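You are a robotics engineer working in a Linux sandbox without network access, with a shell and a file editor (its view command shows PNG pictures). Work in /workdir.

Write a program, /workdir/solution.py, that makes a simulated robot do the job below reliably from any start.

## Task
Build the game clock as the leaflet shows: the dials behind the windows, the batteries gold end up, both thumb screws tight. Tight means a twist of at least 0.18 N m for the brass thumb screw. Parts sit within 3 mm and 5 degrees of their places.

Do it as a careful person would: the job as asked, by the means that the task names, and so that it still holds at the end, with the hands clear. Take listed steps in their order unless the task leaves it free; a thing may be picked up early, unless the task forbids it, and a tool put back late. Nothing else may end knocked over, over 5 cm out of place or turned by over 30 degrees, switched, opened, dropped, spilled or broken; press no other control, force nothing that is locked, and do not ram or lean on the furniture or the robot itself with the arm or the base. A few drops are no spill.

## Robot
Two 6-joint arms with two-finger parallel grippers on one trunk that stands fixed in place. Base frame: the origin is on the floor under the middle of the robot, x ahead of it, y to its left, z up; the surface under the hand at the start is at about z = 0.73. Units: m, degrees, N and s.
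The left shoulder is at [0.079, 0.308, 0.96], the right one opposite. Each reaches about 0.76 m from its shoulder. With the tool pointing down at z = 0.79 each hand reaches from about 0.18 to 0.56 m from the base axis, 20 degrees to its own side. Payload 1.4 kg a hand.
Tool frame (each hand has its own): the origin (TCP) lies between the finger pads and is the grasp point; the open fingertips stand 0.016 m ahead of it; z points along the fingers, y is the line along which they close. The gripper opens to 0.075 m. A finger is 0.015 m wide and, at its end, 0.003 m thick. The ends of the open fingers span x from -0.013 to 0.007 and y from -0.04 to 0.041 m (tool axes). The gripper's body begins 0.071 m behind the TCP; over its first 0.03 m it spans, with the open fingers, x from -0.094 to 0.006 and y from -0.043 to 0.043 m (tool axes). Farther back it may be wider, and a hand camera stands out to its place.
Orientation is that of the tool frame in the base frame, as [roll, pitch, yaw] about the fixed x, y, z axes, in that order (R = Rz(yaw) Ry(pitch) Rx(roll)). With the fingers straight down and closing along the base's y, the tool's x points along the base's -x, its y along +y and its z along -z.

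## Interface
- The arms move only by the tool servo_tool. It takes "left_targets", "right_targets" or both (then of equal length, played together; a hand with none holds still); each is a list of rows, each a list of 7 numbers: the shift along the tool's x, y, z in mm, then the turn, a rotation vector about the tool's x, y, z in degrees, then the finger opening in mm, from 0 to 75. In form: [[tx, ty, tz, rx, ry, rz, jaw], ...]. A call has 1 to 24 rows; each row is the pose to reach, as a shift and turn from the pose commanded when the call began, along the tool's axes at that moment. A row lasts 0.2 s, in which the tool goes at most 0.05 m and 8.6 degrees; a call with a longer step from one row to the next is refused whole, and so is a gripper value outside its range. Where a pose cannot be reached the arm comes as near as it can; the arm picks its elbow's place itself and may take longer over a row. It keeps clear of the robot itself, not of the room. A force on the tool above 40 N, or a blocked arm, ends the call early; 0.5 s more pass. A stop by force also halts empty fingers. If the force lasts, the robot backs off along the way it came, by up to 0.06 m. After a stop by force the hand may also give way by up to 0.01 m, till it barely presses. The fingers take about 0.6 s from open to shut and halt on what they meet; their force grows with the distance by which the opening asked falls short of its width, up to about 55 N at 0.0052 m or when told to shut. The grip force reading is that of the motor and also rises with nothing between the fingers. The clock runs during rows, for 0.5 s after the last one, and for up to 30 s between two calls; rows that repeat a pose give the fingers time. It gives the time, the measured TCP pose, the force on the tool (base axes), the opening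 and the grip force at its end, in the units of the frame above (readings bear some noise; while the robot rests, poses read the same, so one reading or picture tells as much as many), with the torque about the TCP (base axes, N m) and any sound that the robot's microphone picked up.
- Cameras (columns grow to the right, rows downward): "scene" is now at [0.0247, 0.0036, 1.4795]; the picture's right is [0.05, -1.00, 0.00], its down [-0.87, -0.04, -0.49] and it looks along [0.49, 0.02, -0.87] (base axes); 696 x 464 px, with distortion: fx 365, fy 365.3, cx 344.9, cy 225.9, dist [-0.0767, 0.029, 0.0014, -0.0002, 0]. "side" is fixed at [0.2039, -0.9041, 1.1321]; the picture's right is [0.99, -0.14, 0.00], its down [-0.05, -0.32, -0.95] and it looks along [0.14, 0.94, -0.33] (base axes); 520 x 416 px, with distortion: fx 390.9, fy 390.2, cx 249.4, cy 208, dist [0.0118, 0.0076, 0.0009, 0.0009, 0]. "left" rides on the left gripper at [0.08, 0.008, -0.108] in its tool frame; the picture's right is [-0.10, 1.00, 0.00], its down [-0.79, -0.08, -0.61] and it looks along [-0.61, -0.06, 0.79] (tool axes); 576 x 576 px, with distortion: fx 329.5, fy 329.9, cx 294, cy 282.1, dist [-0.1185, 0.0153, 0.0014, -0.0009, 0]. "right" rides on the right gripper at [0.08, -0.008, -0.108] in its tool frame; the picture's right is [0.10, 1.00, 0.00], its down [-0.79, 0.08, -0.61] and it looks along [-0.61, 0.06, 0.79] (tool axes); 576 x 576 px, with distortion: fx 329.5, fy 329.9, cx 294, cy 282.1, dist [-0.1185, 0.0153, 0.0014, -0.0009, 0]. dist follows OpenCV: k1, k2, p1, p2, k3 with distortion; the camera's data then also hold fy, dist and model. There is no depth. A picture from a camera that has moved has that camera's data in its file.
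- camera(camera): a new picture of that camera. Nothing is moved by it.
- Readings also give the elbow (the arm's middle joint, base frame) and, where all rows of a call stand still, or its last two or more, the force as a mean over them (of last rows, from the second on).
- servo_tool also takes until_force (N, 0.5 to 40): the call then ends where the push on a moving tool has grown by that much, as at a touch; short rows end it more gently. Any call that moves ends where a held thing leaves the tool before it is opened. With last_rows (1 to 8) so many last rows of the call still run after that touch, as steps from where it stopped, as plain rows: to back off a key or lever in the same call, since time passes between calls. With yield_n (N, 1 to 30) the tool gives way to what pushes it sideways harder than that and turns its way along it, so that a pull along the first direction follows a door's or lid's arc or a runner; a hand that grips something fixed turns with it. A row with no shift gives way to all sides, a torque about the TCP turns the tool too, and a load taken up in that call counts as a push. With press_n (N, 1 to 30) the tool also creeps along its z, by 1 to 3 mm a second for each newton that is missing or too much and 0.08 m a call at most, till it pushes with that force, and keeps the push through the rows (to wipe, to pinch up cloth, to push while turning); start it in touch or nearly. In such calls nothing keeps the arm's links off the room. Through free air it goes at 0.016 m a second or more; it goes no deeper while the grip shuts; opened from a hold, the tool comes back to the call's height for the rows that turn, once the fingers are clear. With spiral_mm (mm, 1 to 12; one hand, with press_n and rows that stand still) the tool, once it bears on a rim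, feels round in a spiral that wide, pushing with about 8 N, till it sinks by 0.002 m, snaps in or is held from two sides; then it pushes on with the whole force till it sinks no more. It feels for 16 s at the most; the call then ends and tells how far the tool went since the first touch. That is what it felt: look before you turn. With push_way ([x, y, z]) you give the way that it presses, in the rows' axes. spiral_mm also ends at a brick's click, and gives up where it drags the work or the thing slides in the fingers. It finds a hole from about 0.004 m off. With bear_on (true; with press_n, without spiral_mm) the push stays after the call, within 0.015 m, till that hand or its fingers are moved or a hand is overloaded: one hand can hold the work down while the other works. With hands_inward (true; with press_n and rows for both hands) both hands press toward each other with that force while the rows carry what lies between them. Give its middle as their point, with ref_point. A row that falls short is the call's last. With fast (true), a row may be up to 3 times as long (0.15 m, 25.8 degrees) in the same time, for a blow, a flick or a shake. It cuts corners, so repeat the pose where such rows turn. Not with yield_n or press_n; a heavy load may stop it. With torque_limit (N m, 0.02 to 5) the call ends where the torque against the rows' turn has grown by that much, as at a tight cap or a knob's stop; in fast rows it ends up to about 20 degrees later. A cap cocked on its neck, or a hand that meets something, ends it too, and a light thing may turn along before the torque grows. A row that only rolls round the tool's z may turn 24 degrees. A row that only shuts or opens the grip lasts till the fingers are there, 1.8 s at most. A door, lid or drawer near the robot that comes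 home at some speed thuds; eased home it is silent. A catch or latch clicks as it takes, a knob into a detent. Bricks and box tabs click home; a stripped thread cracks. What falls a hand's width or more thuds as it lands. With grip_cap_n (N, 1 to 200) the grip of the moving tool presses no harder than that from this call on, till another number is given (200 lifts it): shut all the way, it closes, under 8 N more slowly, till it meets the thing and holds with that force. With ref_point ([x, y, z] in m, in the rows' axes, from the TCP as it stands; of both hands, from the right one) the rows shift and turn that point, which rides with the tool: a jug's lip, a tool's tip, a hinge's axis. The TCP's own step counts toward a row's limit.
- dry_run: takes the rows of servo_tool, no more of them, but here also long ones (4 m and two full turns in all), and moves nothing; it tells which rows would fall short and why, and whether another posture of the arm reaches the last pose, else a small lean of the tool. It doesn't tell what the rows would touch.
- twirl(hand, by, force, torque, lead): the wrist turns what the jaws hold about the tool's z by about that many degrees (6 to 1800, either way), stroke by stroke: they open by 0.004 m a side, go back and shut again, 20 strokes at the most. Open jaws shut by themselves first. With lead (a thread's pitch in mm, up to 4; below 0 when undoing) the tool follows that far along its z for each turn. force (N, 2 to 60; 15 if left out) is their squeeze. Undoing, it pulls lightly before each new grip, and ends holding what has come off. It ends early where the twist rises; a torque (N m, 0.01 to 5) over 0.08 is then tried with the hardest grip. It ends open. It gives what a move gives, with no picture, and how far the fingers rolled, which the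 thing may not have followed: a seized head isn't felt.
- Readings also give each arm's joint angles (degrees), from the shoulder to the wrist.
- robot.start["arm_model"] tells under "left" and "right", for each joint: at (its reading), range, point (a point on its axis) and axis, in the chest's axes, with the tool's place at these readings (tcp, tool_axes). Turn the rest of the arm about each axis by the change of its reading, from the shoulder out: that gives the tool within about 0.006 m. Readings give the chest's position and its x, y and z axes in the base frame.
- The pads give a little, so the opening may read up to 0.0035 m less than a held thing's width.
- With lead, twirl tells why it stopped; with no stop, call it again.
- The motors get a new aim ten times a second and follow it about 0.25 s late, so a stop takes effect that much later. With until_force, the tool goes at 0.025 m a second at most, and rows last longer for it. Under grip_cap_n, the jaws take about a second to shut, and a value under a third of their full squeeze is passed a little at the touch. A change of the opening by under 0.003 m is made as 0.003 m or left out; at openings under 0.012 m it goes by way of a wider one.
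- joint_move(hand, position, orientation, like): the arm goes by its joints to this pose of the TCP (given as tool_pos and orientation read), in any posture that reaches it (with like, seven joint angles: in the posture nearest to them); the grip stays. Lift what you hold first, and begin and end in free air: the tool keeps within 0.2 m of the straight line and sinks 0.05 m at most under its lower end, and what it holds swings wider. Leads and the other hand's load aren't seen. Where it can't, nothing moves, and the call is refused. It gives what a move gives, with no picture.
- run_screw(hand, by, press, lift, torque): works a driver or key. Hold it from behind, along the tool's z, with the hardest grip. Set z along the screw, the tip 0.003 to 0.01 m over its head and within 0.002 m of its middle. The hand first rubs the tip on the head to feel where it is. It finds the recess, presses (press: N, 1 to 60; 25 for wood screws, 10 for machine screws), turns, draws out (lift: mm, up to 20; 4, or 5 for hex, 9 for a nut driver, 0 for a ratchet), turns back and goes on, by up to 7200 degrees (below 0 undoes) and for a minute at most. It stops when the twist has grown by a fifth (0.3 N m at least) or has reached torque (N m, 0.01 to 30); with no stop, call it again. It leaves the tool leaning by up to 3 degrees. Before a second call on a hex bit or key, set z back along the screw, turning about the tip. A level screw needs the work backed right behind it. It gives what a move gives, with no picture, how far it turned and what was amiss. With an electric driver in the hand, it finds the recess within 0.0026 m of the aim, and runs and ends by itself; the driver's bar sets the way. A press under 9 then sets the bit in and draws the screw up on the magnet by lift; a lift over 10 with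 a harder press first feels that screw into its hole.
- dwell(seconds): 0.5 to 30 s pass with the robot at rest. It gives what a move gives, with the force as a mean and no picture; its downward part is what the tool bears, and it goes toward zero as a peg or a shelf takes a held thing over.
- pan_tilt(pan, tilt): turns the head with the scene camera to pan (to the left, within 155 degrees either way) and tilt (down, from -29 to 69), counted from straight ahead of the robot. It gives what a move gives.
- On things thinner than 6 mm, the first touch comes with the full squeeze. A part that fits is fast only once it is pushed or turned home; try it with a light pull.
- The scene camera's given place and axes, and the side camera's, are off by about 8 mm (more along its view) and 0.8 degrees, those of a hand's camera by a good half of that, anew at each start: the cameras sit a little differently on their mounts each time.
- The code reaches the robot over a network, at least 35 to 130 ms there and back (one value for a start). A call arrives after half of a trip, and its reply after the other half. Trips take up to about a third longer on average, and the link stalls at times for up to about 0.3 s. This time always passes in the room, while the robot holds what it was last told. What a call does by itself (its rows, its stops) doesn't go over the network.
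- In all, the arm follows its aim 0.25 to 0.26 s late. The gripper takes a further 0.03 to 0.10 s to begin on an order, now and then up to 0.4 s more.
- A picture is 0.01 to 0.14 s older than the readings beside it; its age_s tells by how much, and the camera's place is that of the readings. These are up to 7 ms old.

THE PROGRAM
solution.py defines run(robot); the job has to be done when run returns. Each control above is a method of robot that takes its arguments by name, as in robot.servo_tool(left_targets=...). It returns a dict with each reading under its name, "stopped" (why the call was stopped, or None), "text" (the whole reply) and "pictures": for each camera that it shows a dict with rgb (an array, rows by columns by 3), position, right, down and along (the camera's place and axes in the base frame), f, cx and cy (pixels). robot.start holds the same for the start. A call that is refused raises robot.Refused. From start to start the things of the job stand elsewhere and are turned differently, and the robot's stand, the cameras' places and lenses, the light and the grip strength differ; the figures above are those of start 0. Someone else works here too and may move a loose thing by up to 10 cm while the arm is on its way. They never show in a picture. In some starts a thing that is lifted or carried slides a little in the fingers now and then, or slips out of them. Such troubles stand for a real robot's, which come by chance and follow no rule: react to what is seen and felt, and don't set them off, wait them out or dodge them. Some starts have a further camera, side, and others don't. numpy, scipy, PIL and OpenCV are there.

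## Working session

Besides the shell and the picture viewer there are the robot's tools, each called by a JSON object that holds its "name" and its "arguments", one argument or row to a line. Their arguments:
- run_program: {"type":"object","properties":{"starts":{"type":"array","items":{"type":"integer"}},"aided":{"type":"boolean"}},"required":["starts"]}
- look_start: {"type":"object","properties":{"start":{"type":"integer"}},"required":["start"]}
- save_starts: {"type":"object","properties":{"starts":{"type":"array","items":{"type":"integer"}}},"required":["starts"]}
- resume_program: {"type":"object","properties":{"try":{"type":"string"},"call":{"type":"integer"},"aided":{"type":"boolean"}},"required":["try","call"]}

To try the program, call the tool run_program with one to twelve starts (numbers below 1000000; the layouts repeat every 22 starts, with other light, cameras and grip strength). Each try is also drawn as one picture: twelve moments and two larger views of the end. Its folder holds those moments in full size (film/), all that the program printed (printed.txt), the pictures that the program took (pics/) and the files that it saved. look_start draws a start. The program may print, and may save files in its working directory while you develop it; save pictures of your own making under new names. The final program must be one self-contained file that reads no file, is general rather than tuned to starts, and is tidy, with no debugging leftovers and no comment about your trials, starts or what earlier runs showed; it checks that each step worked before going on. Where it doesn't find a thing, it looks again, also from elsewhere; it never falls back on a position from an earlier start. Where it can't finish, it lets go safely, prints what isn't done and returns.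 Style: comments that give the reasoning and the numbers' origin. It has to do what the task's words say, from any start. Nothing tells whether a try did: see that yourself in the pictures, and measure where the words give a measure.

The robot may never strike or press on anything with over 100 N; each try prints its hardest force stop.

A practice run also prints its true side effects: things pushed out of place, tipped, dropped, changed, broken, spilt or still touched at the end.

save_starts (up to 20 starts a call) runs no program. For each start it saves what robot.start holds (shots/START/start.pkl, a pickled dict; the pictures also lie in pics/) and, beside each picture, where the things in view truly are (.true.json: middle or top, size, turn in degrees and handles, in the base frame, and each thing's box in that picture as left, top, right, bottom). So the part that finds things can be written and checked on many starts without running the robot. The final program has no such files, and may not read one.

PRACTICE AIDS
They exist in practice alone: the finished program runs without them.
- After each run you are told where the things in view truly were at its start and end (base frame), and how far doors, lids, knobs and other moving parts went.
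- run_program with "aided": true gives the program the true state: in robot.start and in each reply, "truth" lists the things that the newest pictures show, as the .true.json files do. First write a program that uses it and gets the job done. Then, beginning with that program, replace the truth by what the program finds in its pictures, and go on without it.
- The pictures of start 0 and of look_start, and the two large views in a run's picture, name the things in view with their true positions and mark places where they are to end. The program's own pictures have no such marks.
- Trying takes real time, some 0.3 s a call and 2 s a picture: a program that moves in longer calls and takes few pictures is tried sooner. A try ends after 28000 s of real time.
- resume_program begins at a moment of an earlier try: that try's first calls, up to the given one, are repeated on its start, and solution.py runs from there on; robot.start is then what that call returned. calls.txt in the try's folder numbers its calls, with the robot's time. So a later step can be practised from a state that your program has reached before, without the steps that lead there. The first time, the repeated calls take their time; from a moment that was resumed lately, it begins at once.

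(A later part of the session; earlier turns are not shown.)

{"name": "run_program", "arguments": {
  "starts": [16,17,18,19,20,21,3,6,9,11,12,14]
}}

```text
start 16: the program ran to its end; ended at 346 s after 133 calls; force stops 0; side effects: none; picture: runs/033_start16/film.png
truly, at the start (base frame, m): wooden clock case middle [0.635, 0.153, 0.782], turned -177.0 degrees; clear dial pane middle [0.587, 0.442, 0.778], turned -94.0 degrees; clock movement middle [0.368, 0.264, 0.768], turned -79.0 degrees; blue battery middle [0.567, 0.313, 0.755], turned 42.0 degrees; black clock plunger middle [0.371, 0.625, 0.75], turned 81.0 degrees; clock movement middle [0.475, 0.016, 0.768], turned -86.0 degrees; blue battery middle [0.393, -0.209, 0.755], turned 171.0 degrees; white clock plunger middle [0.468, -0.145, 0.75], turned -76.0 degrees; orange rocker bar middle [0.505, 0.283, 0.734], turned 98.0 degrees; wooden clock top middle [0.624, -0.051, 0.745], turned -60.0 degrees; brass thumb screw middle [0.462, 0.606, 0.739], turned 86.0 degrees; brass thumb screw middle [0.488, -0.08, 0.739], turned 10.0 degrees; small parts holder middle [0.41, -0.08, 0.741], turned -90.0 degrees; rocker rest middle [0.445, 0.22, 0.736], turned -90.0 degrees; small parts holder middle [0.41, 0.52, 0.741], turned -90.0 degrees; pane holder middle [0.588, 0.442, 0.74], turned -94.0 degrees
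truly, at the end (base frame, m): wooden clock case middle [0.635, 0.153, 0.782], turned -177.0 degrees; clear dial pane middle [0.634, 0.181, 0.785], turned -177.0 degrees; clock movement middle [0.368, 0.264, 0.768], turned -79.0 degrees; blue battery middle [0.567, 0.313, 0.755], turned 42.0 degrees; black clock plunger middle [0.371, 0.625, 0.75], turned 81.0 degrees; clock movement middle [0.475, 0.016, 0.768], turned -86.0 degrees; blue battery middle [0.393, -0.209, 0.755], turned 171.0 degrees; white clock plunger middle [0.468, -0.145, 0.75], turned -76.0 degrees; orange rocker bar middle [0.505, 0.283, 0.734], turned 98.0 degrees; wooden clock top middle [0.624, -0.051, 0.745], turned -60.0 degrees; brass thumb screw middle [0.462, 0.606, 0.739], turned 86.0 degrees; brass thumb screw middle [0.488, -0.08, 0.739], turned 10.0 degrees; small parts holder middle [0.41, 0.52, 0.741], turned -90.0 degrees; small parts holder middle [0.41, -0.08, 0.741], turned -90.0 degrees
12x there is no way to bring the movement to its place. | 1x Giving up on choosing its place.

start 17: the program ran to its end; ended at 1999 s after 1011 calls; force stops 0; side effects: none; picture: runs/033_start17/film.png
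truly, at the start (base frame, m): wooden clock case middle [0.522, -0.059, 0.782], turned -82.0 degrees; clear dial pane middle [0.601, 0.211, 0.778], turned -117.0 degrees; clock movement middle [0.486, 0.175, 0.768], turned 131.0 degrees; blue battery middle [0.471, 0.388, 0.755], turned 146.0 degrees; black clock plunger middle [0.336, 0.423, 0.75], turned 140.0 degrees; clock movement middle [0.615, -0.223, 0.768], turned 14.0 degrees; blue battery middle [0.423, -0.365, 0.755], turned 25.0 degrees; white clock plunger middle [0.443, -0.227, 0.75], turned 120.0 degrees; orange rocker bar middle [0.641, -0.113, 0.734], turned 86.0 degrees; wooden clock top middle [0.569, -0.354, 0.745], turned -169.0 degrees; brass thumb screw middle [0.412, 0.109, 0.739], turned 156.0 degrees; brass thumb screw middle [0.447, -0.449, 0.739], turned 41.0 degrees; small parts holder middle [0.36, -0.33, 0.741], turned -90.0 degrees; small parts holder middle [0.36, 0.27, 0.741], turned -90.0 degrees; rocker rest middle [0.395, -0.03, 0.736], turned -90.0 degrees
truly, at the end (base frame, m): wooden clock case middle [0.392, -0.154, 0.782], turned -180.0 degrees; clear dial pane middle [0.391, -0.126, 0.785], turned -180.0 degrees; clock movement middle [0.435, -0.142, 0.784], turned -180.0 degrees; blue battery middle [0.471, 0.388, 0.755], turned 146.0 degrees; black clock plunger middle [0.336, 0.423, 0.75], turned 140.0 degrees; clock movement middle [0.422, -0.276, 0.77], turned 168.0 degrees; blue battery middle [0.423, -0.365, 0.755], turned 25.0 degrees; white clock plunger middle [0.443, -0.227, 0.75], turned 120.0 degrees; orange rocker bar middle [0.641, -0.113, 0.734], turned 86.0 degrees; wooden clock top middle [0.569, -0.354, 0.745], turned -169.0 degrees; brass thumb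 screw middle [0.412, 0.109, 0.739], turned 156.0 degrees; brass thumb screw middle [0.447, -0.449, 0.739], turned 41.0 degrees; small parts holder middle [0.36, 0.27, 0.741], turned -90.0 degrees; small parts holder middle [0.36, -0.33, 0.741], turned -90.0 degrees
1x the right arm was stopped: stopped in row 7 (right hand): the held thing left the | 1x The case was dropped. | 2x the case is not where it was. | 1x the right arm was stopped: stopped in row 11 (right hand): the held thing left th | 1x The movement was dropped. | 11x not found: movement. | 1x Giving up on the movement (part 3).

start 18: the program ran to its end; ended at 891 s after 495 calls; force stops 0; side effects: none; picture: runs/033_start18/film.png
truly, at the start (base frame, m): wooden clock case middle [0.556, -0.051, 0.782], turned 83.0 degrees; clear dial pane middle [0.538, 0.205, 0.778], turned -80.0 degrees; clock movement middle [0.72, -0.04, 0.768], turned -138.0 degrees; blue battery middle [0.466, 0.263, 0.755], turned -26.0 degrees; black clock plunger middle [0.423, 0.334, 0.75], turned 18.0 degrees; clock movement middle [0.489, -0.229, 0.768], turned 90.0 degrees; blue battery middle [0.366, -0.144, 0.755], turned 57.0 degrees; white clock plunger middle [0.463, -0.598, 0.75], turned 25.0 degrees; orange rocker bar middle [0.417, 0.064, 0.734], turned -12.0 degrees; wooden clock top middle [0.631, -0.322, 0.745], turned -86.0 degrees; brass thumb screw middle [0.348, 0.243, 0.739], turned 61.0 degrees; brass thumb screw middle [0.457, -0.365, 0.742], turned 92.0 degrees; small parts holder middle [0.41, 0.22, 0.741], turned -90.0 degrees; small parts holder middle [0.41, -0.38, 0.741], turned -90.0 degrees; rocker rest middle [0.445, -0.08, 0.736], turned -90.0 degrees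; pane holder middle [0.539, 0.206, 0.74], turned -80.0 degrees
truly, at the end (base frame, m): wooden clock case middle [0.37, -0.01, 0.782], turned 88.0 degrees; clear dial pane middle [0.398, -0.011, 0.785], turned -92.0 degrees; clock movement middle [0.382, 0.034, 0.784], turned 88.0 degrees; blue battery middle [0.349, -0.052, 0.801], turned -16.0 degrees; black clock plunger middle [0.368, -0.052, 0.85], turned -120.0 degrees; clock movement middle [0.38, -0.052, 0.784], turned 88.0 degrees; blue battery middle [0.351, 0.034, 0.801], turned 25.0 degrees; white clock plunger middle [0.371, 0.034, 0.85], turned 117.0 degrees; orange rocker bar middle [0.37, -0.009, 0.826], turned -91.0 degrees; wooden clock top middle [0.369, -0.009, 0.843], turned -92.0 degrees; brass thumb screw middle [0.367, -0.104, 0.847], turned -125.0 degrees; brass thumb screw middle [0.457, -0.365, 0.742], turned 92.0 degrees; small parts holder middle [0.41, 0.22, 0.741], turned -90.0 degrees; small parts holder middle [0.41, -0.38, 0.741], turned -90.0 degrees
12x there is no way to bring the screw to its place. | 1x Giving up on the screw (part 11).

start 19: the program ran to its end; ended at 313 s after 116 calls; force stops 0; side effects: none; picture: runs/033_start19/film.png
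truly, at the start (base frame, m): wooden clock case middle [0.629, -0.109, 0.782], turned 11.0 degrees; clear dial pane middle [0.805, 0.131, 0.778], turned -116.0 degrees; clock movement middle [0.639, 0.116, 0.768], turned 9.0 degrees; blue battery middle [0.509, 0.197, 0.755], turned -87.0 degrees; black clock plunger middle [0.734, 0.276, 0.75], turned -86.0 degrees; clock movement middle [0.53, 0.008, 0.768], turned -142.0 degrees; blue battery middle [0.406, -0.081, 0.755], turned 92.0 degrees; white clock plunger middle [0.507, -0.295, 0.75], turned 159.0 degrees; orange rocker bar middle [0.333, 0.002, 0.734], turned -104.0 degrees; wooden clock top middle [0.357, -0.33, 0.745], turned 44.0 degrees; brass thumb screw middle [0.444, 0.128, 0.739], turned 6.0 degrees; brass thumb screw middle [0.454, -0.042, 0.739], turned 129.0 degrees; small parts holder middle [0.233, -0.134, 0.741], turned -135.0 degrees; rocker rest middle [0.47, 0.053, 0.736], turned -135.0 degrees
truly, at the end (base frame, m): wooden clock case middle [0.629, -0.109, 0.782], turned 11.0 degrees; clear dial pane middle [0.805, 0.131, 0.778], turned -116.0 degrees; clock movement middle [0.639, 0.116, 0.768], turned 9.0 degrees; blue battery middle [0.509, 0.197, 0.755], turned -87.0 degrees; black clock plunger middle [0.734, 0.276, 0.75], turned -86.0 degrees; clock movement middle [0.53, 0.008, 0.768], turned -142.0 degrees; blue battery middle [0.406, -0.081, 0.755], turned 92.0 degrees; white clock plunger middle [0.507, -0.295, 0.75], turned 159.0 degrees; orange rocker bar middle [0.333, 0.002, 0.734], turned -104.0 degrees; wooden clock top middle [0.357, -0.33, 0.745], turned 44.0 degrees; brass thumb screw middle [0.444, 0.128, 0.739], turned 6.0 degrees; brass thumb screw middle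 [0.454, -0.042, 0.739], turned 129.0 degrees
12x there is no way to bring the pane to its place. | 1x Giving up on choosing its place.

start 20: the program ran to its end; ended at 466 s after 208 calls; force stops 0; side effects: none; picture: runs/033_start20/film.png
truly, at the start (base frame, m): wooden clock case middle [0.597, -0.03, 0.782], turned 67.0 degrees; clear dial pane middle [0.581, 0.313, 0.778], turned -61.0 degrees; clock movement middle [0.503, 0.145, 0.768], turned -101.0 degrees; blue battery middle [0.376, 0.238, 0.755], turned 66.0 degrees; black clock plunger middle [0.671, 0.135, 0.75], turned -125.0 degrees; clock movement middle [0.482, -0.311, 0.768], turned 84.0 degrees; blue battery middle [0.556, -0.283, 0.755], turned 69.0 degrees; white clock plunger middle [0.394, -0.163, 0.75], turned 89.0 degrees; orange rocker bar middle [0.483, -0.119, 0.734], turned -96.0 degrees; wooden clock top middle [0.699, -0.276, 0.745], turned -164.0 degrees; brass thumb screw middle [0.581, 0.178, 0.739], turned 17.0 degrees; brass thumb screw middle [0.421, -0.097, 0.739], turned -66.0 degrees; small parts holder middle [0.41, -0.28, 0.741], turned -90.0 degrees; rocker rest middle [0.445, 0.02, 0.736], turned -90.0 degrees; small parts holder middle [0.412, 0.197, 0.741], turned -91.0 degrees; pane holder middle [0.582, 0.313, 0.74], turned -61.0 degrees
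truly, at the end (base frame, m): wooden clock case middle [0.597, -0.03, 0.782], turned 67.0 degrees; clear dial pane middle [0.581, 0.313, 0.778], turned -61.0 degrees; clock movement middle [0.503, 0.145, 0.768], turned -101.0 degrees; blue battery middle [0.376, 0.238, 0.755], turned 66.0 degrees; black clock plunger middle [0.671, 0.135, 0.75], turned -125.0 degrees; clock movement middle [0.482, -0.311, 0.768], turned 84.0 degrees; blue battery middle [0.556, -0.283, 0.755], turned 69.0 degrees; white clock plunger middle [0.425, -0.45, 0.75], turned 90.0 degrees; orange rocker bar middle [0.483, -0.119, 0.734], turned -96.0 degrees; wooden clock top middle [0.699, -0.276, 0.745], turned -164.0 degrees; brass thumb screw middle [0.581, 0.178, 0.739], turned 17.0 degrees; brass thumb screw middle [0.563, 0.492, 0.739], turned 21.0 degrees; small parts holder middle [0.41, -0.28, 0.741], turned -90.0 degrees
10x the case is not where it was. | 1x Giving up on moving the case.

start 21: the program ran to its end; ended at 2198 s after 1180 calls; force stops 0; side effects: none; picture: runs/033_start21/film.png
truly, at the start (base frame, m): wooden clock case middle [0.536, 0.331, 0.782], turned 155.0 degrees; clear dial pane middle [0.561, 0.601, 0.778], turned -91.0 degrees; clock movement middle [0.326, 0.76, 0.768], turned -69.0 degrees; blue battery middle [0.645, 0.455, 0.755], turned 123.0 degrees; black clock plunger middle [0.457, 0.467, 0.75], turned 78.0 degrees; clock movement middle [0.287, 0.248, 0.768], turned 84.0 degrees; blue battery middle [0.505, -0.146, 0.755], turned 30.0 degrees; white clock plunger middle [0.568, 0.195, 0.75], turned 62.0 degrees; orange rocker bar middle [0.314, 0.444, 0.734], turned 40.0 degrees; wooden clock top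 middle [0.424, 0.038, 0.745], turned -88.0 degrees; brass thumb screw middle [0.518, 0.454, 0.739], turned 15.0 degrees; brass thumb screw middle [0.357, 0.214, 0.739], turned -121.0 degrees; small parts holder middle [0.31, 0.02, 0.741], turned -90.0 degrees; rocker rest middle [0.345, 0.32, 0.736], turned -90.0 degrees; small parts holder middle [0.31, 0.62, 0.741], turned -90.0 degrees
truly, at the end (base frame, m): wooden clock case middle [0.497, 0.288, 0.782], turned -104.0 degrees; clear dial pane middle [0.469, 0.295, 0.785], turned -104.0 degrees; clock movement middle [0.475, 0.249, 0.784], turned -104.0 degrees; black clock plunger middle [0.507, 0.329, 0.85], turned 78.0 degrees; clock movement middle [0.496, 0.332, 0.784], turned -104.0 degrees; blue battery middle [0.505, 0.242, 0.801], turned 75.0 degrees; white clock plunger middle [0.487, 0.246, 0.85], turned 11.0 degrees; orange rocker bar middle [0.497, 0.288, 0.826], turned 73.0 degrees; wooden clock top middle [0.497, 0.288, 0.843], turned -104.0 degrees; brass thumb screw middle [0.468, 0.213, 0.855], turned 163.0 degrees; brass thumb screw middle [0.519, 0.38, 0.847], turned 113.0 degrees; rocker rest middle [0.345, 0.32, 0.736], turned -90.0 degrees; small parts holder middle [0.31, 0.62, 0.741], turned -90.0 degrees
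2x the screw lies otherwise than it seemed. | 1x the screw is not in its seat. | 10x not found: screw. | 1x Giving up on the screw (part 11).

start 3: the program ran to its end; ended at 1909 s after 936 calls; force stops 0; side effects: none; picture: runs/033_start3/film.png
truly, at the start (base frame, m): wooden clock case middle [0.508, 0.263, 0.782], turned -171.0 degrees; clear dial pane middle [0.525, 0.548, 0.778], turned -84.0 degrees; clock movement middle [0.214, 0.256, 0.768], turned 139.0 degrees; blue battery middle [0.263, 0.435, 0.755], turned 70.0 degrees; black clock plunger middle [0.364, 0.335, 0.75], turned 86.0 degrees; clock movement middle [0.314, -0.222, 0.768], turned -97.0 degrees; blue battery middle [0.364, 0.251, 0.755], turned -81.0 degrees; white clock plunger middle [0.213, 0.031, 0.75], turned -130.0 degrees; orange rocker bar middle [0.282, 0.126, 0.734], turned -109.0 degrees; wooden clock top middle [0.502, 0.055, 0.745], turned 52.0 degrees; brass thumb screw middle [0.343, 0.517, 0.739], turned -139.0 degrees; brass thumb screw middle [0.347, 0.009, 0.739], turned 133.0 degrees; small parts holder middle [0.26, -0.03, 0.741], turned -90.0 degrees; rocker rest middle [0.295, 0.27, 0.736], turned -90.0 degrees; small parts holder middle [0.26, 0.57, 0.741], turned -90.0 degrees
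truly, at the end (base frame, m): wooden clock case middle [0.417, 0.176, 0.782], turned 45.0 degrees; clear dial pane middle [0.437, 0.157, 0.785], turned -135.0 degrees; clock movement middle [0.455, 0.2, 0.784], turned 44.0 degrees; blue battery middle [0.263, 0.435, 0.755], turned 70.0 degrees; black clock plunger middle [0.364, 0.335, 0.75], turned 86.0 degrees; clock movement middle [0.393, 0.139, 0.784], turned 44.0 degrees; blue battery middle [0.364, 0.251, 0.755], turned -81.0 degrees; white clock plunger middle [0.213, 0.031, 0.75], turned -130.0 degrees; orange rocker bar middle [0.282, 0.126, 0.734], turned -109.0 degrees; wooden clock top middle [0.502, 0.055, 0.745], turned 52.0 degrees; brass thumb screw middle [0.343, 0.517, 0.739], turned -139.0 degrees; brass thumb screw middle [0.347, 0.009, 0.739], turned 133.0 degrees; small parts holder middle [0.26, 0.57, 0.741], turned -90.0 degrees; rocker rest middle [0.295, 0.27, 0.736], turned -90.0 degrees
3x the movement can't be made out from above it. | 1x the movement is not in its seat. | 8x not found: movement. | 1x Giving up on the movement (part 3).

start 6: the program ran to its end; ended at 1676 s after 827 calls; force stops 0; side effects: none; picture: runs/033_start6/film.png
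truly, at the start (base frame, m): wooden clock case middle [0.54, 0.12, 0.782], turned -91.0 degrees; clear dial pane middle [0.467, 0.401, 0.778], turned -86.0 degrees; clock movement middle [0.635, 0.216, 0.768], turned -99.0 degrees; blue battery middle [0.475, 0.064, 0.759], turned -97.0 degrees; black clock plunger middle [0.316, 0.214, 0.75], turned -179.0 degrees; clock movement middle [0.47, -0.116, 0.768], turned 113.0 degrees; blue battery middle [0.548, -0.29, 0.755], turned 50.0 degrees; white clock plunger middle [0.34, -0.372, 0.75], turned 6.0 degrees; orange rocker bar middle [0.375, 0.032, 0.734], turned -53.0 degrees; wooden clock top middle [0.622, -0.158, 0.745], turned -139.0 degrees; brass thumb screw middle [0.488, 0.273, 0.739], turned 36.0 degrees; brass thumb screw middle [0.479, -0.017, 0.739], turned 18.0 degrees; small parts holder middle [0.36, -0.18, 0.741], turned -90.0 degrees; rocker rest middle [0.463, 0.062, 0.736], turned -89.0 degrees; small parts holder middle [0.36, 0.42, 0.741], turned -90.0 degrees; pane holder middle [0.468, 0.401, 0.74], turned -86.0 degrees
truly, at the end (base frame, m): wooden clock case middle [0.399, 0.168, 0.782], turned -163.0 degrees; clear dial pane middle [0.391, 0.196, 0.785], turned 17.0 degrees; clock movement middle [0.437, 0.192, 0.784], turned -163.0 degrees; blue battery middle [0.446, 0.162, 0.801], turned -137.0 degrees; black clock plunger middle [0.44, 0.181, 0.85], turned -13.0 degrees; clock movement middle [0.354, 0.167, 0.784], turned -163.0 degrees; blue battery middle [0.364, 0.138, 0.801], turned 112.0 degrees; white clock plunger middle [0.358, 0.155, 0.85], turned -87.0 degrees; orange rocker bar middle [0.399, 0.169, 0.826], turned 16.0 degrees; wooden clock top middle [0.399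, 0.168, 0.843], turned -163.0 degrees; brass thumb screw middle [0.49, 0.196, 0.841], turned 57.0 degrees; brass thumb screw middle [0.308, 0.141, 0.841], turned 74.0 degrees; small parts holder middle [0.36, 0.42, 0.741], turned -90.0 degrees; small parts holder middle [0.36, -0.18, 0.741], turned -90.0 degrees; pane holder middle [0.468, 0.401, 0.74], turned -86.0 degrees
1x the battery can't be made out from above it. | 1x there is no way to bring the screw to its place. | 1x the case has moved, or the screw in the fingers. | 1x The clock is built; its screws took 0.29 and 0.30 N m.

start 9: the program ran to its end; ended at 1664 s after 875 calls; force stops 0; side effects: none; picture: runs/033_start9/film.png
truly, at the start (base frame, m): wooden clock case middle [0.621, 0.017, 0.782], turned -72.0 degrees; clear dial pane middle [0.666, 0.276, 0.778], turned -99.0 degrees; clock movement middle [0.352, 0.2, 0.768], turned 4.0 degrees; blue battery middle [0.469, 0.069, 0.755], turned -21.0 degrees; black clock plunger middle [0.521, 0.443, 0.75], turned -26.0 degrees; clock movement middle [0.328, -0.132, 0.768], turned -90.0 degrees; blue battery middle [0.472, -0.247, 0.755], turned 83.0 degrees; white clock plunger middle [0.659, -0.227, 0.75], turned -143.0 degrees; orange rocker bar middle [0.47, -0.1, 0.734], turned -99.0 degrees; wooden clock top middle [0.572, -0.222, 0.745], turned -88.0 degrees; brass thumb screw middle [0.506, 0.195, 0.739], turned -159.0 degrees; brass thumb screw middle [0.489, -0.348, 0.739], turned 49.0 degrees; small parts holder middle [0.36, -0.28, 0.741], turned -90.0 degrees; small parts holder middle [0.463, 0.412, 0.741], turned -122.0 degrees; rocker rest middle [0.395, 0.02, 0.736], turned -90.0 degrees
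truly, at the end (base frame, m): wooden clock case middle [0.343, 0.202, 0.782], turned -92.0 degrees; clear dial pane middle [0.314, 0.202, 0.785], turned 88.0 degrees; clock movement middle [0.332, 0.245, 0.784], turned -92.0 degrees; blue battery middle [0.364, 0.244, 0.801], turned -93.0 degrees; black clock plunger middle [0.344, 0.245, 0.85], turned 79.0 degrees; clock movement middle [0.33, 0.159, 0.784], turned -92.0 degrees; blue battery middle [0.361, 0.158, 0.801], turned 117.0 degrees; white clock plunger middle [0.342, 0.159, 0.85], turned -68.0 degrees; orange rocker bar middle [0.342, 0.202, 0.826], turned -92.0 degrees; wooden clock top middle [0.343, 0.202, 0.843], turned -92.0 degrees; brass thumb screw middle [0.345, 0.297, 0.841], turned 76.0 degrees; brass thumb screw middle [0.34, 0.107, 0.841], turned -100.0 degrees; small parts holder middle [0.36, -0.28, 0.741], turned -90.0 degrees; small parts holder middle [0.463, 0.412, 0.741], turned -122.0 degrees
1x the hand does not get down to the case. | 1x the pane does not go in. | 1x the hand does not get down to the white plunger. | 1x the right arm was stopped: stopped in row 6 (right hand): the held thing left the | 1x The screw was dropped. | 1x the screw lies otherwise than it seemed. | 1x The clock is built; its screws took 0.30 and 0.28 N m.

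start 11: the program ran to its end; ended at 2063 s after 1076 calls; force stops 0; side effects: none; picture: runs/033_start11/film.png
truly, at the start (base frame, m): wooden clock case middle [0.576, 0.162, 0.782], turned -130.0 degrees; clear dial pane middle [0.622, 0.407, 0.778], turned -103.0 degrees; clock movement middle [0.377, 0.665, 0.768], turned -170.0 degrees; blue battery middle [0.52, 0.318, 0.755], turned -1.0 degrees; black clock plunger middle [0.489, 0.384, 0.75], turned -111.0 degrees; clock movement middle [0.452, -0.156, 0.768], turned 87.0 degrees; blue battery middle [0.537, -0.245, 0.755], turned -115.0 degrees; white clock plunger middle [0.422, 0.102, 0.75], turned 151.0 degrees; orange rocker bar middle [0.357, 0.279, 0.739], turned -155.0 degrees; wooden clock top middle [0.589, -0.064, 0.745], turned 132.0 degrees; brass thumb screw middle [0.479, 0.46, 0.739], turned -105.0 degrees; brass thumb screw middle [0.428, -0.075, 0.739], turned -36.0 degrees; small parts holder middle [0.36, 0.47, 0.741], turned -90.0 degrees; rocker rest middle [0.378, 0.313, 0.736], turned -61.0 degrees; small parts holder middle [0.36, -0.13, 0.741], turned -90.0 degrees
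truly, at the end (base frame, m): wooden clock case middle [0.349, 0.122, 0.782], turned 88.0 degrees; clear dial pane middle [0.377, 0.122, 0.785], turned 88.0 degrees; clock movement middle [0.36, 0.079, 0.784], turned 89.0 degrees; blue battery middle [0.33, 0.165, 0.801], turned -75.0 degrees; black clock plunger middle [0.347, 0.08, 0.85], turned -49.0 degrees; clock movement middle [0.362, 0.165, 0.784], turned 88.0 degrees; blue battery middle [0.328, 0.08, 0.801], turned -75.0 degrees; white clock plunger middle [0.349, 0.166, 0.85], turned 171.0 degrees; orange rocker bar middle [0.349, 0.122, 0.826], turned -92.0 degrees; wooden clock top middle [0.348, 0.123, 0.843], turned 88.0 degrees; brass thumb screw middle [0.346, 0.027, 0.841], turned 125.0 degrees; brass thumb screw middle [0.351, 0.217, 0.841], turned 107.0 degrees; small parts holder middle [0.36, 0.47, 0.741], turned -90.0 degrees; rocker rest middle [0.378, 0.313, 0.736], turned -61.0 degrees
1x the right arm was stopped: stopped in row 11 (right hand): the held thing left th | 1x The movement was dropped. | 1x the screw lies otherwise than it seemed. | 1x the left arm was stopped: stopped in row 9 (left hand): the held thing left the t | 1x The screw was dropped. | 1x not found: screw. | 1x The clock is built; its screws took 0.29 and 0.26 N m.

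start 12: the program ran to its end; ended at 3018 s after 1685 calls; force stops 0; side effects: none; picture: runs/033_start12/film.png
truly, at the start (base frame, m): wooden clock case middle [0.609, 0.195, 0.782], turned 85.0 degrees; clear dial pane middle [0.558, 0.42, 0.778], turned -102.0 degrees; clock movement middle [0.461, 0.462, 0.768], turned 163.0 degrees; blue battery middle [0.376, 0.568, 0.755], turned 8.0 degrees; black clock plunger middle [0.47, 0.306, 0.75], turned -110.0 degrees; clock movement middle [0.497, 0.127, 0.768], turned -82.0 degrees; blue battery middle [0.443, 0.218, 0.755], turned 111.0 degrees; white clock plunger middle [0.451, -0.11, 0.75], turned -82.0 degrees; orange rocker bar middle [0.415, -0.019, 0.734], turned 140.0 degrees; wooden clock top middle [0.536, -0.176, 0.745], turned 80.0 degrees; brass thumb screw middle [0.532, 0.27, 0.739], turned -21.0 degrees; brass thumb screw middle [0.596, 0.02, 0.739], turned 89.0 degrees; rocker rest middle [0.345, 0.12, 0.736], turned -90.0 degrees; small parts holder middle [0.31, 0.42, 0.741], turned -90.0 degrees; small parts holder middle [0.31, -0.18, 0.741], turned -90.0 degrees; pane holder middle [0.559, 0.42, 0.74], turned -102.0 degrees
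truly, at the end (base frame, m): wooden clock case middle [0.336, 0.001, 0.782], turned 15.0 degrees; clear dial pane middle [0.344, -0.026, 0.785], turned -165.0 degrees; clock movement middle [0.298, -0.02, 0.784], turned 15.0 degrees; blue battery middle [0.373, 0.031, 0.801], turned 173.0 degrees; black clock plunger middle [0.294, -0.009, 0.85], turned -161.0 degrees; clock movement middle [0.381, 0.002, 0.784], turned 15.0 degrees; blue battery middle [0.29, 0.009, 0.801], turned 135.0 degrees; white clock plunger middle [0.378, 0.013, 0.85], turned 4.0 degrees; orange rocker bar middle [0.336, 0.001, 0.826], turned -168.0 degrees; wooden clock top middle [0.336, 0.002, 0.843], turned 15.0 degrees; brass thumb screw middle [0.244, -0.023, 0.847], turned 24.0 degrees; brass thumb screw middle [0.409, 0.028, 0.854], turned 40.0 degrees; small parts holder middle [0.31, 0.42, 0.741], turned -90.0 degrees; small parts holder middle [0.31, -0.18, 0.741], turned -90.0 degrees
6x the screw does not go in. | 1x the screw is not in its seat. | 11x not found: screw. | 1x Giving up on the screw (part 11).

start 14: the program ran to its end; ended at 951 s after 525 calls; force stops 0; side effects: none; picture: runs/033_start14/film.png
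truly, at the start (base frame, m): wooden clock case middle [0.546, 0.032, 0.782], turned -79.0 degrees; clear dial pane middle [0.496, 0.299, 0.778], turned -115.0 degrees; clock movement middle [0.455, 0.487, 0.768], turned -63.0 degrees; blue battery middle [0.355, 0.513, 0.755], turned 120.0 degrees; black clock plunger middle [0.374, 0.283, 0.75], turned -167.0 degrees; clock movement middle [0.484, -0.26, 0.768], turned 33.0 degrees; blue battery middle [0.201, -0.263, 0.755], turned 161.0 degrees; white clock plunger middle [0.399, 0.07, 0.75], turned 77.0 degrees; orange rocker bar middle [0.369, 0.159, 0.734], turned 22.0 degrees; wooden clock top middle [0.327, -0.098, 0.745], turned 175.0 degrees; brass thumb screw middle [0.461, 0.038, 0.739], turned -47.0 degrees; brass thumb screw middle [0.199, -0.2, 0.739], turned 139.0 degrees; small parts holder middle [0.26, 0.32, 0.741], turned -90.0 degrees; rocker rest middle [0.295, 0.02, 0.736], turned -90.0 degrees; pane holder middle [0.496, 0.298, 0.74], turned -115.0 degrees; small parts holder middle [0.26, -0.28, 0.741], turned -90.0 degrees
truly, at the end (base frame, m): wooden clock case middle [0.308, -0.12, 0.782], turned 150.0 degrees; clear dial pane middle [0.322, -0.095, 0.785], turned 149.0 degrees; clock movement middle [0.277, -0.088, 0.784], turned 149.0 degrees; blue battery middle [0.335, -0.158, 0.801], turned 3.0 degrees; black clock plunger middle [0.345, -0.141, 0.85], turned -158.0 degrees; clock movement middle [0.35, -0.133, 0.784], turned 150.0 degrees; blue battery middle [0.261, -0.115, 0.801], turned -35.0 degrees; white clock plunger middle [0.27, -0.098, 0.85], turned -28.0 degrees; orange rocker bar middle [0.307, -0.119, 0.826], turned -31.0 degrees; wooden clock top middle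 [0.307, -0.12, 0.843], turned 150.0 degrees; brass thumb screw middle [0.39, -0.168, 0.847], turned 68.0 degrees; brass thumb screw middle [0.199, -0.2, 0.739], turned 139.0 degrees; small parts holder middle [0.26, 0.32, 0.741], turned -90.0 degrees; small parts holder middle [0.26, -0.28, 0.741], turned -90.0 degrees
1x there is no way to bring the rocker to its place. | 1x the white plunger is not where it was. | 1x the case is not where it was. | 12x there is no way to bring the screw to its place. | 1x Giving up on the screw (part 11).
```

```bash
cd /workdir/runs; sed -n 17,60p 033_start20/log.txt | cut -c1-150; echo; grep -n "the movement (part 3)" 033_start3/log.txt | head; awk '/part 3/{c++} c>=1 && c<=5' 033_start3/log.txt | cut -c1-150 | head -70
```

```text
== finding the case | call 51 look 14 t 105 cpu 22
facing 5.2
== choosing its place | call 51 look 14 t 105 cpu 22
site (array([ 0.38, -0.02]), -90, ['screw']) [  24.6   24.6 1060.5]
== moving the case | call 51 look 14 t 105 cpu 31
screw left cost 4.3 None tilt 26/26 skew 0 t 105.4
  look 0 True False [-0.2, -0.5, -0.3, -0.2, 0.6, -0.2]
  anchor [1.5, 0.1, 1.5, -0.3, 0.5, -0.1]
  look 1 True False [-0.4, -0.6, -0.4, -0.3, 1.0, -0.3]
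  look 2 True False [-0.5, -0.7, -0.1, -0.5, 1.1, -0.4]
  miss [1.3, -0.7, 2.4, 0.1, 0.4, -0.1]
  miss [3.1, -1.8, 2.7, 0.2, 0.7, 0.0]
  miss [0.6, -0.2, -0.1, 0.3, 0.5, -0.4]
  width 22.2 of 23.6, 57 N
  hold True False case True [-1.0, -0.2, -2.2, -0.1, 1.1, 0.0]
  anchor [3.0, -0.6, 1.6, 0.1, 0.2, -0.1]
  hold True False case False [-0.1, -0.1, -0.6, -0.1, 0.2, 0.0]
  down [1.5, -0.3, 2.1, -0.0, 0.1, -0.1]
  put True [-0.6, 1.2, 1.1, -0.3, 0.0, -0.1]
== moving the case | call 77 look 20 t 158 cpu 34
case right cost 4.5 None tilt 50/50 skew 0 t 81.2
  look 0 True False [-0.2, 0.6, 0.2, -0.0, 0.0, -0.0]
  look 1 False False [-0.2, 0.6, 0.2, -0.0, 0.0, -0.0]
Trouble: the case is not where it was.
== choosing its place | call 90 look 23 t 182 cpu 36
site (array([ 0.38, -0.02]), -90, []) [  22.6   22.6 1067.1]
== moving the case | call 90 look 23 t 182 cpu 45
case right cost 7.5 None tilt 50/50 skew 0 t 181.5
  look 0 True False [0.0, -0.0, -0.0, 0.0, 0.0, 0.0]
  look 1 False False [0.0, -0.0, -0.0, 0.0, 0.0, 0.0]
Trouble: the case is not where it was.
== choosing its place | call 100 look 26 t 205 cpu 47
site (array([ 0.38, -0.02]), -90, []) [  25.6   25.6 1067.2]
== moving the case | call 100 look 26 t 205 cpu 55
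case right cost 11.2 None tilt 50/50 skew 0 t 205.3
  look 0 True False [0.0, -0.0, -0.0, 0.0, 0.0, 0.0]
  look 1 False False [0.0, -0.0, -0.0, 0.0, 0.0, 0.0]
Trouble: the case is not where it was.
== choosing its place | call 110 look 29 t 229 cpu 57
site (array([ 0.38, -0.02]), -90, []) [  28.6   28.6 1067.2]
== moving the case | call 110 look 29 t 229 cpu 67
case right cost 13.7 None tilt 50/50 skew 0 t 229.1
  anchor [3.9, -0.4, 2.5, 0.2, 0.2, -0.2]
  look 0 True False [0.0, -0.0, -0.0, 0.0, -0.0, 0.0]

77:== the movement (part 3) | call 267 look 68 t 554 cpu 84
82:== the movement (part 3) | call 277 look 71 t 569 cpu 86
94:== the movement (part 3) | call 300 look 77 t 610 cpu 91
116:== the movement (part 3) | call 348 look 90 t 704 cpu 100
122:== the movement (part 3) | call 364 look 95 t 731 cpu 102
124:== the movement (part 3) | call 438 look 113 t 886 cpu 118
126:== the movement (part 3) | call 509 look 131 t 1031 cpu 135
128:== the movement (part 3) | call 581 look 149 t 1182 cpu 151
130:== the movement (part 3) | call 652 look 167 t 1322 cpu 167
132:== the movement (part 3) | call 724 look 185 t 1481 cpu 184
== the movement (part 3) | call 267 look 68 t 554 cpu 84
movement left cost 4.7 0 tilt 10/10 skew 0 t 554.2
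  look 1 False False [0.0, -0.0, 0.0, 0.0, 0.0, 0.0]
  look 2 False False [0.0, -0.0, 0.0, 0.0, 0.0, 0.0]
Trouble: the movement can't be made out from above it.
== the movement (part 3) | call 277 look 71 t 569 cpu 86
movement left cost 4.5 None tilt 40/40 skew 0 t 569.2
  look 0 True False [0.1, 0.0, 0.1, 0.0, 0.0, -0.0]
  look 1 True False [0.1, -0.0, 0.1, 0.0, 0.0, -0.0]
  look 2 True False [0.1, -0.0, 0.0, -0.0, 0.0, -0.0]
  miss [2.8, 1.2, -0.3, -0.3, 0.5, 0.1]
  miss [1.3, -1.3, -1.5, 0.0, 0.2, 0.1]
  width 12.8 of 13.8, 59 N
  hold True False case True [-0.1, -1.0, 0.5, -1.9, -0.0, 0.2]
  hold True False case False [-0.1, -0.1, 0.2, -0.0, 0.0, -0.0]
  down [-0.6, -0.1, -0.1, -0.0, -0.2, 0.1]
  put True [-0.3, 1.2, -0.0, 0.4, 0.0, -1.1]
== the movement (part 3) | call 300 look 77 t 610 cpu 91
movement left cost 0.0 0 tilt 0/0 skew 0 t 609.7
  look 0 True False [0.1, 0.3, 0.0, -0.1, -0.1, -0.1]
  look 1 True False [-0.1, 0.5, 0.2, -0.3, -0.2, -0.2]
  look 2 True False [-0.2, 0.6, 0.4, -0.3, -0.3, -0.2]
  miss [-0.6, 1.0, -0.4, -0.1, -0.1, 0.0]
  width 13.0 of 13.8, 59 N
  hold True False case False [-0.6, -0.6, -0.9, -0.0, 0.5, 0.9]
  hold True False case True [0.1, 0.1, 0.1, 0.0, -0.1, 0.0]
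  hold True False case True [-0.0, 0.2, 0.1, 0.2, 0.0, 0.0]
  peck 0 mouth 58.0 drop 0.0 [-1.0, -2.0, 50.4, -0.3, -0.2, -0.2]
  peck 1 mouth 58.0 drop 0.0 [0.1, -1.3, 35.1, -0.2, -0.1, -0.0]
  peck 2 mouth 58.0 drop 0.0 [-0.2, -1.3, 19.8, -0.2, -0.2, -0.0]
  peck 3 mouth 58.0 drop 0.0 [-0.1, -1.9, 3.9, -0.4, -0.1, -0.1]
  peck 4 mouth 58.0 drop 0.0 [0.1, -1.2, -1.7, -0.3, -0.1, 0.0]
  hold False True case True [-0.0, -0.0, -0.0, 0.0, 0.0, 0.0]
  depth [0.2, -1.2, -1.6, -0.3, -0.1, 0.0]
  seated False False 2 [0.0, 0.0, -0.0, 0.0, 0.0, -0.0]
  seated True False 3 [-0.8, -8.6, 4.4, -6.2, 0.8, -0.1]
  seated False False 2 [0.0, 0.0, -0.0, -0.0, 0.0, 0.0]
  seated True False 3 [-1.5, -7.4, 4.7, -5.2, 1.5, 0.1]
Trouble: the movement is not in its seat.
== the movement (part 3) | call 348 look 90 t 704 cpu 100
movement left cost 0.1 0 tilt 6/0 skew 0 t 703.8
  look 0 False False [2.1, 0.2, 4.1, -0.3, -0.6, -0.1]
  look 1 False False [2.3, 0.2, 4.4, -0.4, -0.6, -0.1]
  look 2 False True [2.3, 0.2, 4.4, -0.4, -0.6, -0.1]
Trouble: the movement can't be made out from above it.
== the movement (part 3) | call 364 look 95 t 731 cpu 102
Trouble: not found: movement.
```

```bash
cd /workdir/dev; cat vw.py; python vw.py 033_start20 20 21 22 q
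```

```text
"""vw.py run idx... : re-digests logged looks from their snapshots. idx may be n or n:x0,y0,size (crop)"""
from rr import *
def looks(run): return [x for x in load(run) if x[0]=='look']
def redo(x,log=True):
    w=World.__new__(World);w.arms,w.things,P,w.pictures,w.case,w.sought=pickle.loads(x[4]);arms,things=w.arms,w.things
    for t in things: t.shape=SHAPES[t.kind]
    w.P=np.zeros((72+240,)*2);w.P[:len(P),:len(P)]=P;w.ground=Ground(arms);w.rng=np.random.default_rng(0)
    if log: w.note=lambda arm,view,k,f,tag:f and print('     %s %s sc %.2f sup %.2f ag %.2f sp %.2f sh %.2f'%(k,tag,f.score,f.support,f.agree,f.spill,f.share),f.motion/np.repeat((MM,DEG),3))
    a=w.arms[x[1]=='right'];p=pic(x[2]);return w,a,w.digest(a,p),p
def tile(ims,n=3):
    ims=ims+[0*ims[0]]*(-len(ims)%n) if len(ims)>n else ims
    return np.vstack([np.hstack(ims[i:i+n]) for i in range(0,len(ims),n)])
if __name__=='__main__':
    L=looks(sys.argv[1]);print(len(L),'looks');ims=[];raw='raw' in sys.argv;quiet='q' in sys.argv
    for s in sys.argv[2:]:
        if s in('raw','q'): continue
        i,*c=s.split(':');print('look',i);w,a,v,p=redo(L[int(i)],not quiet)
        x0,y0,n=map(int,c[0].split(',')) if c else (0,0,576);k=576/n
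        im=cv2.resize(bright(p['rgb'],v.exposure),None,fx=k,fy=k,interpolation=cv2.INTER_CUBIC) if raw else draw(w,a,v,p['rgb'],k)
        ims.append(cv2.resize(im[int(y0*k):int(y0*k)+(576 if c else 480),int(x0*k):int(x0*k)+576],(576,576 if c else 480)))
    save('a',tile(ims))
56 looks
look 20
look 21
look 22
```

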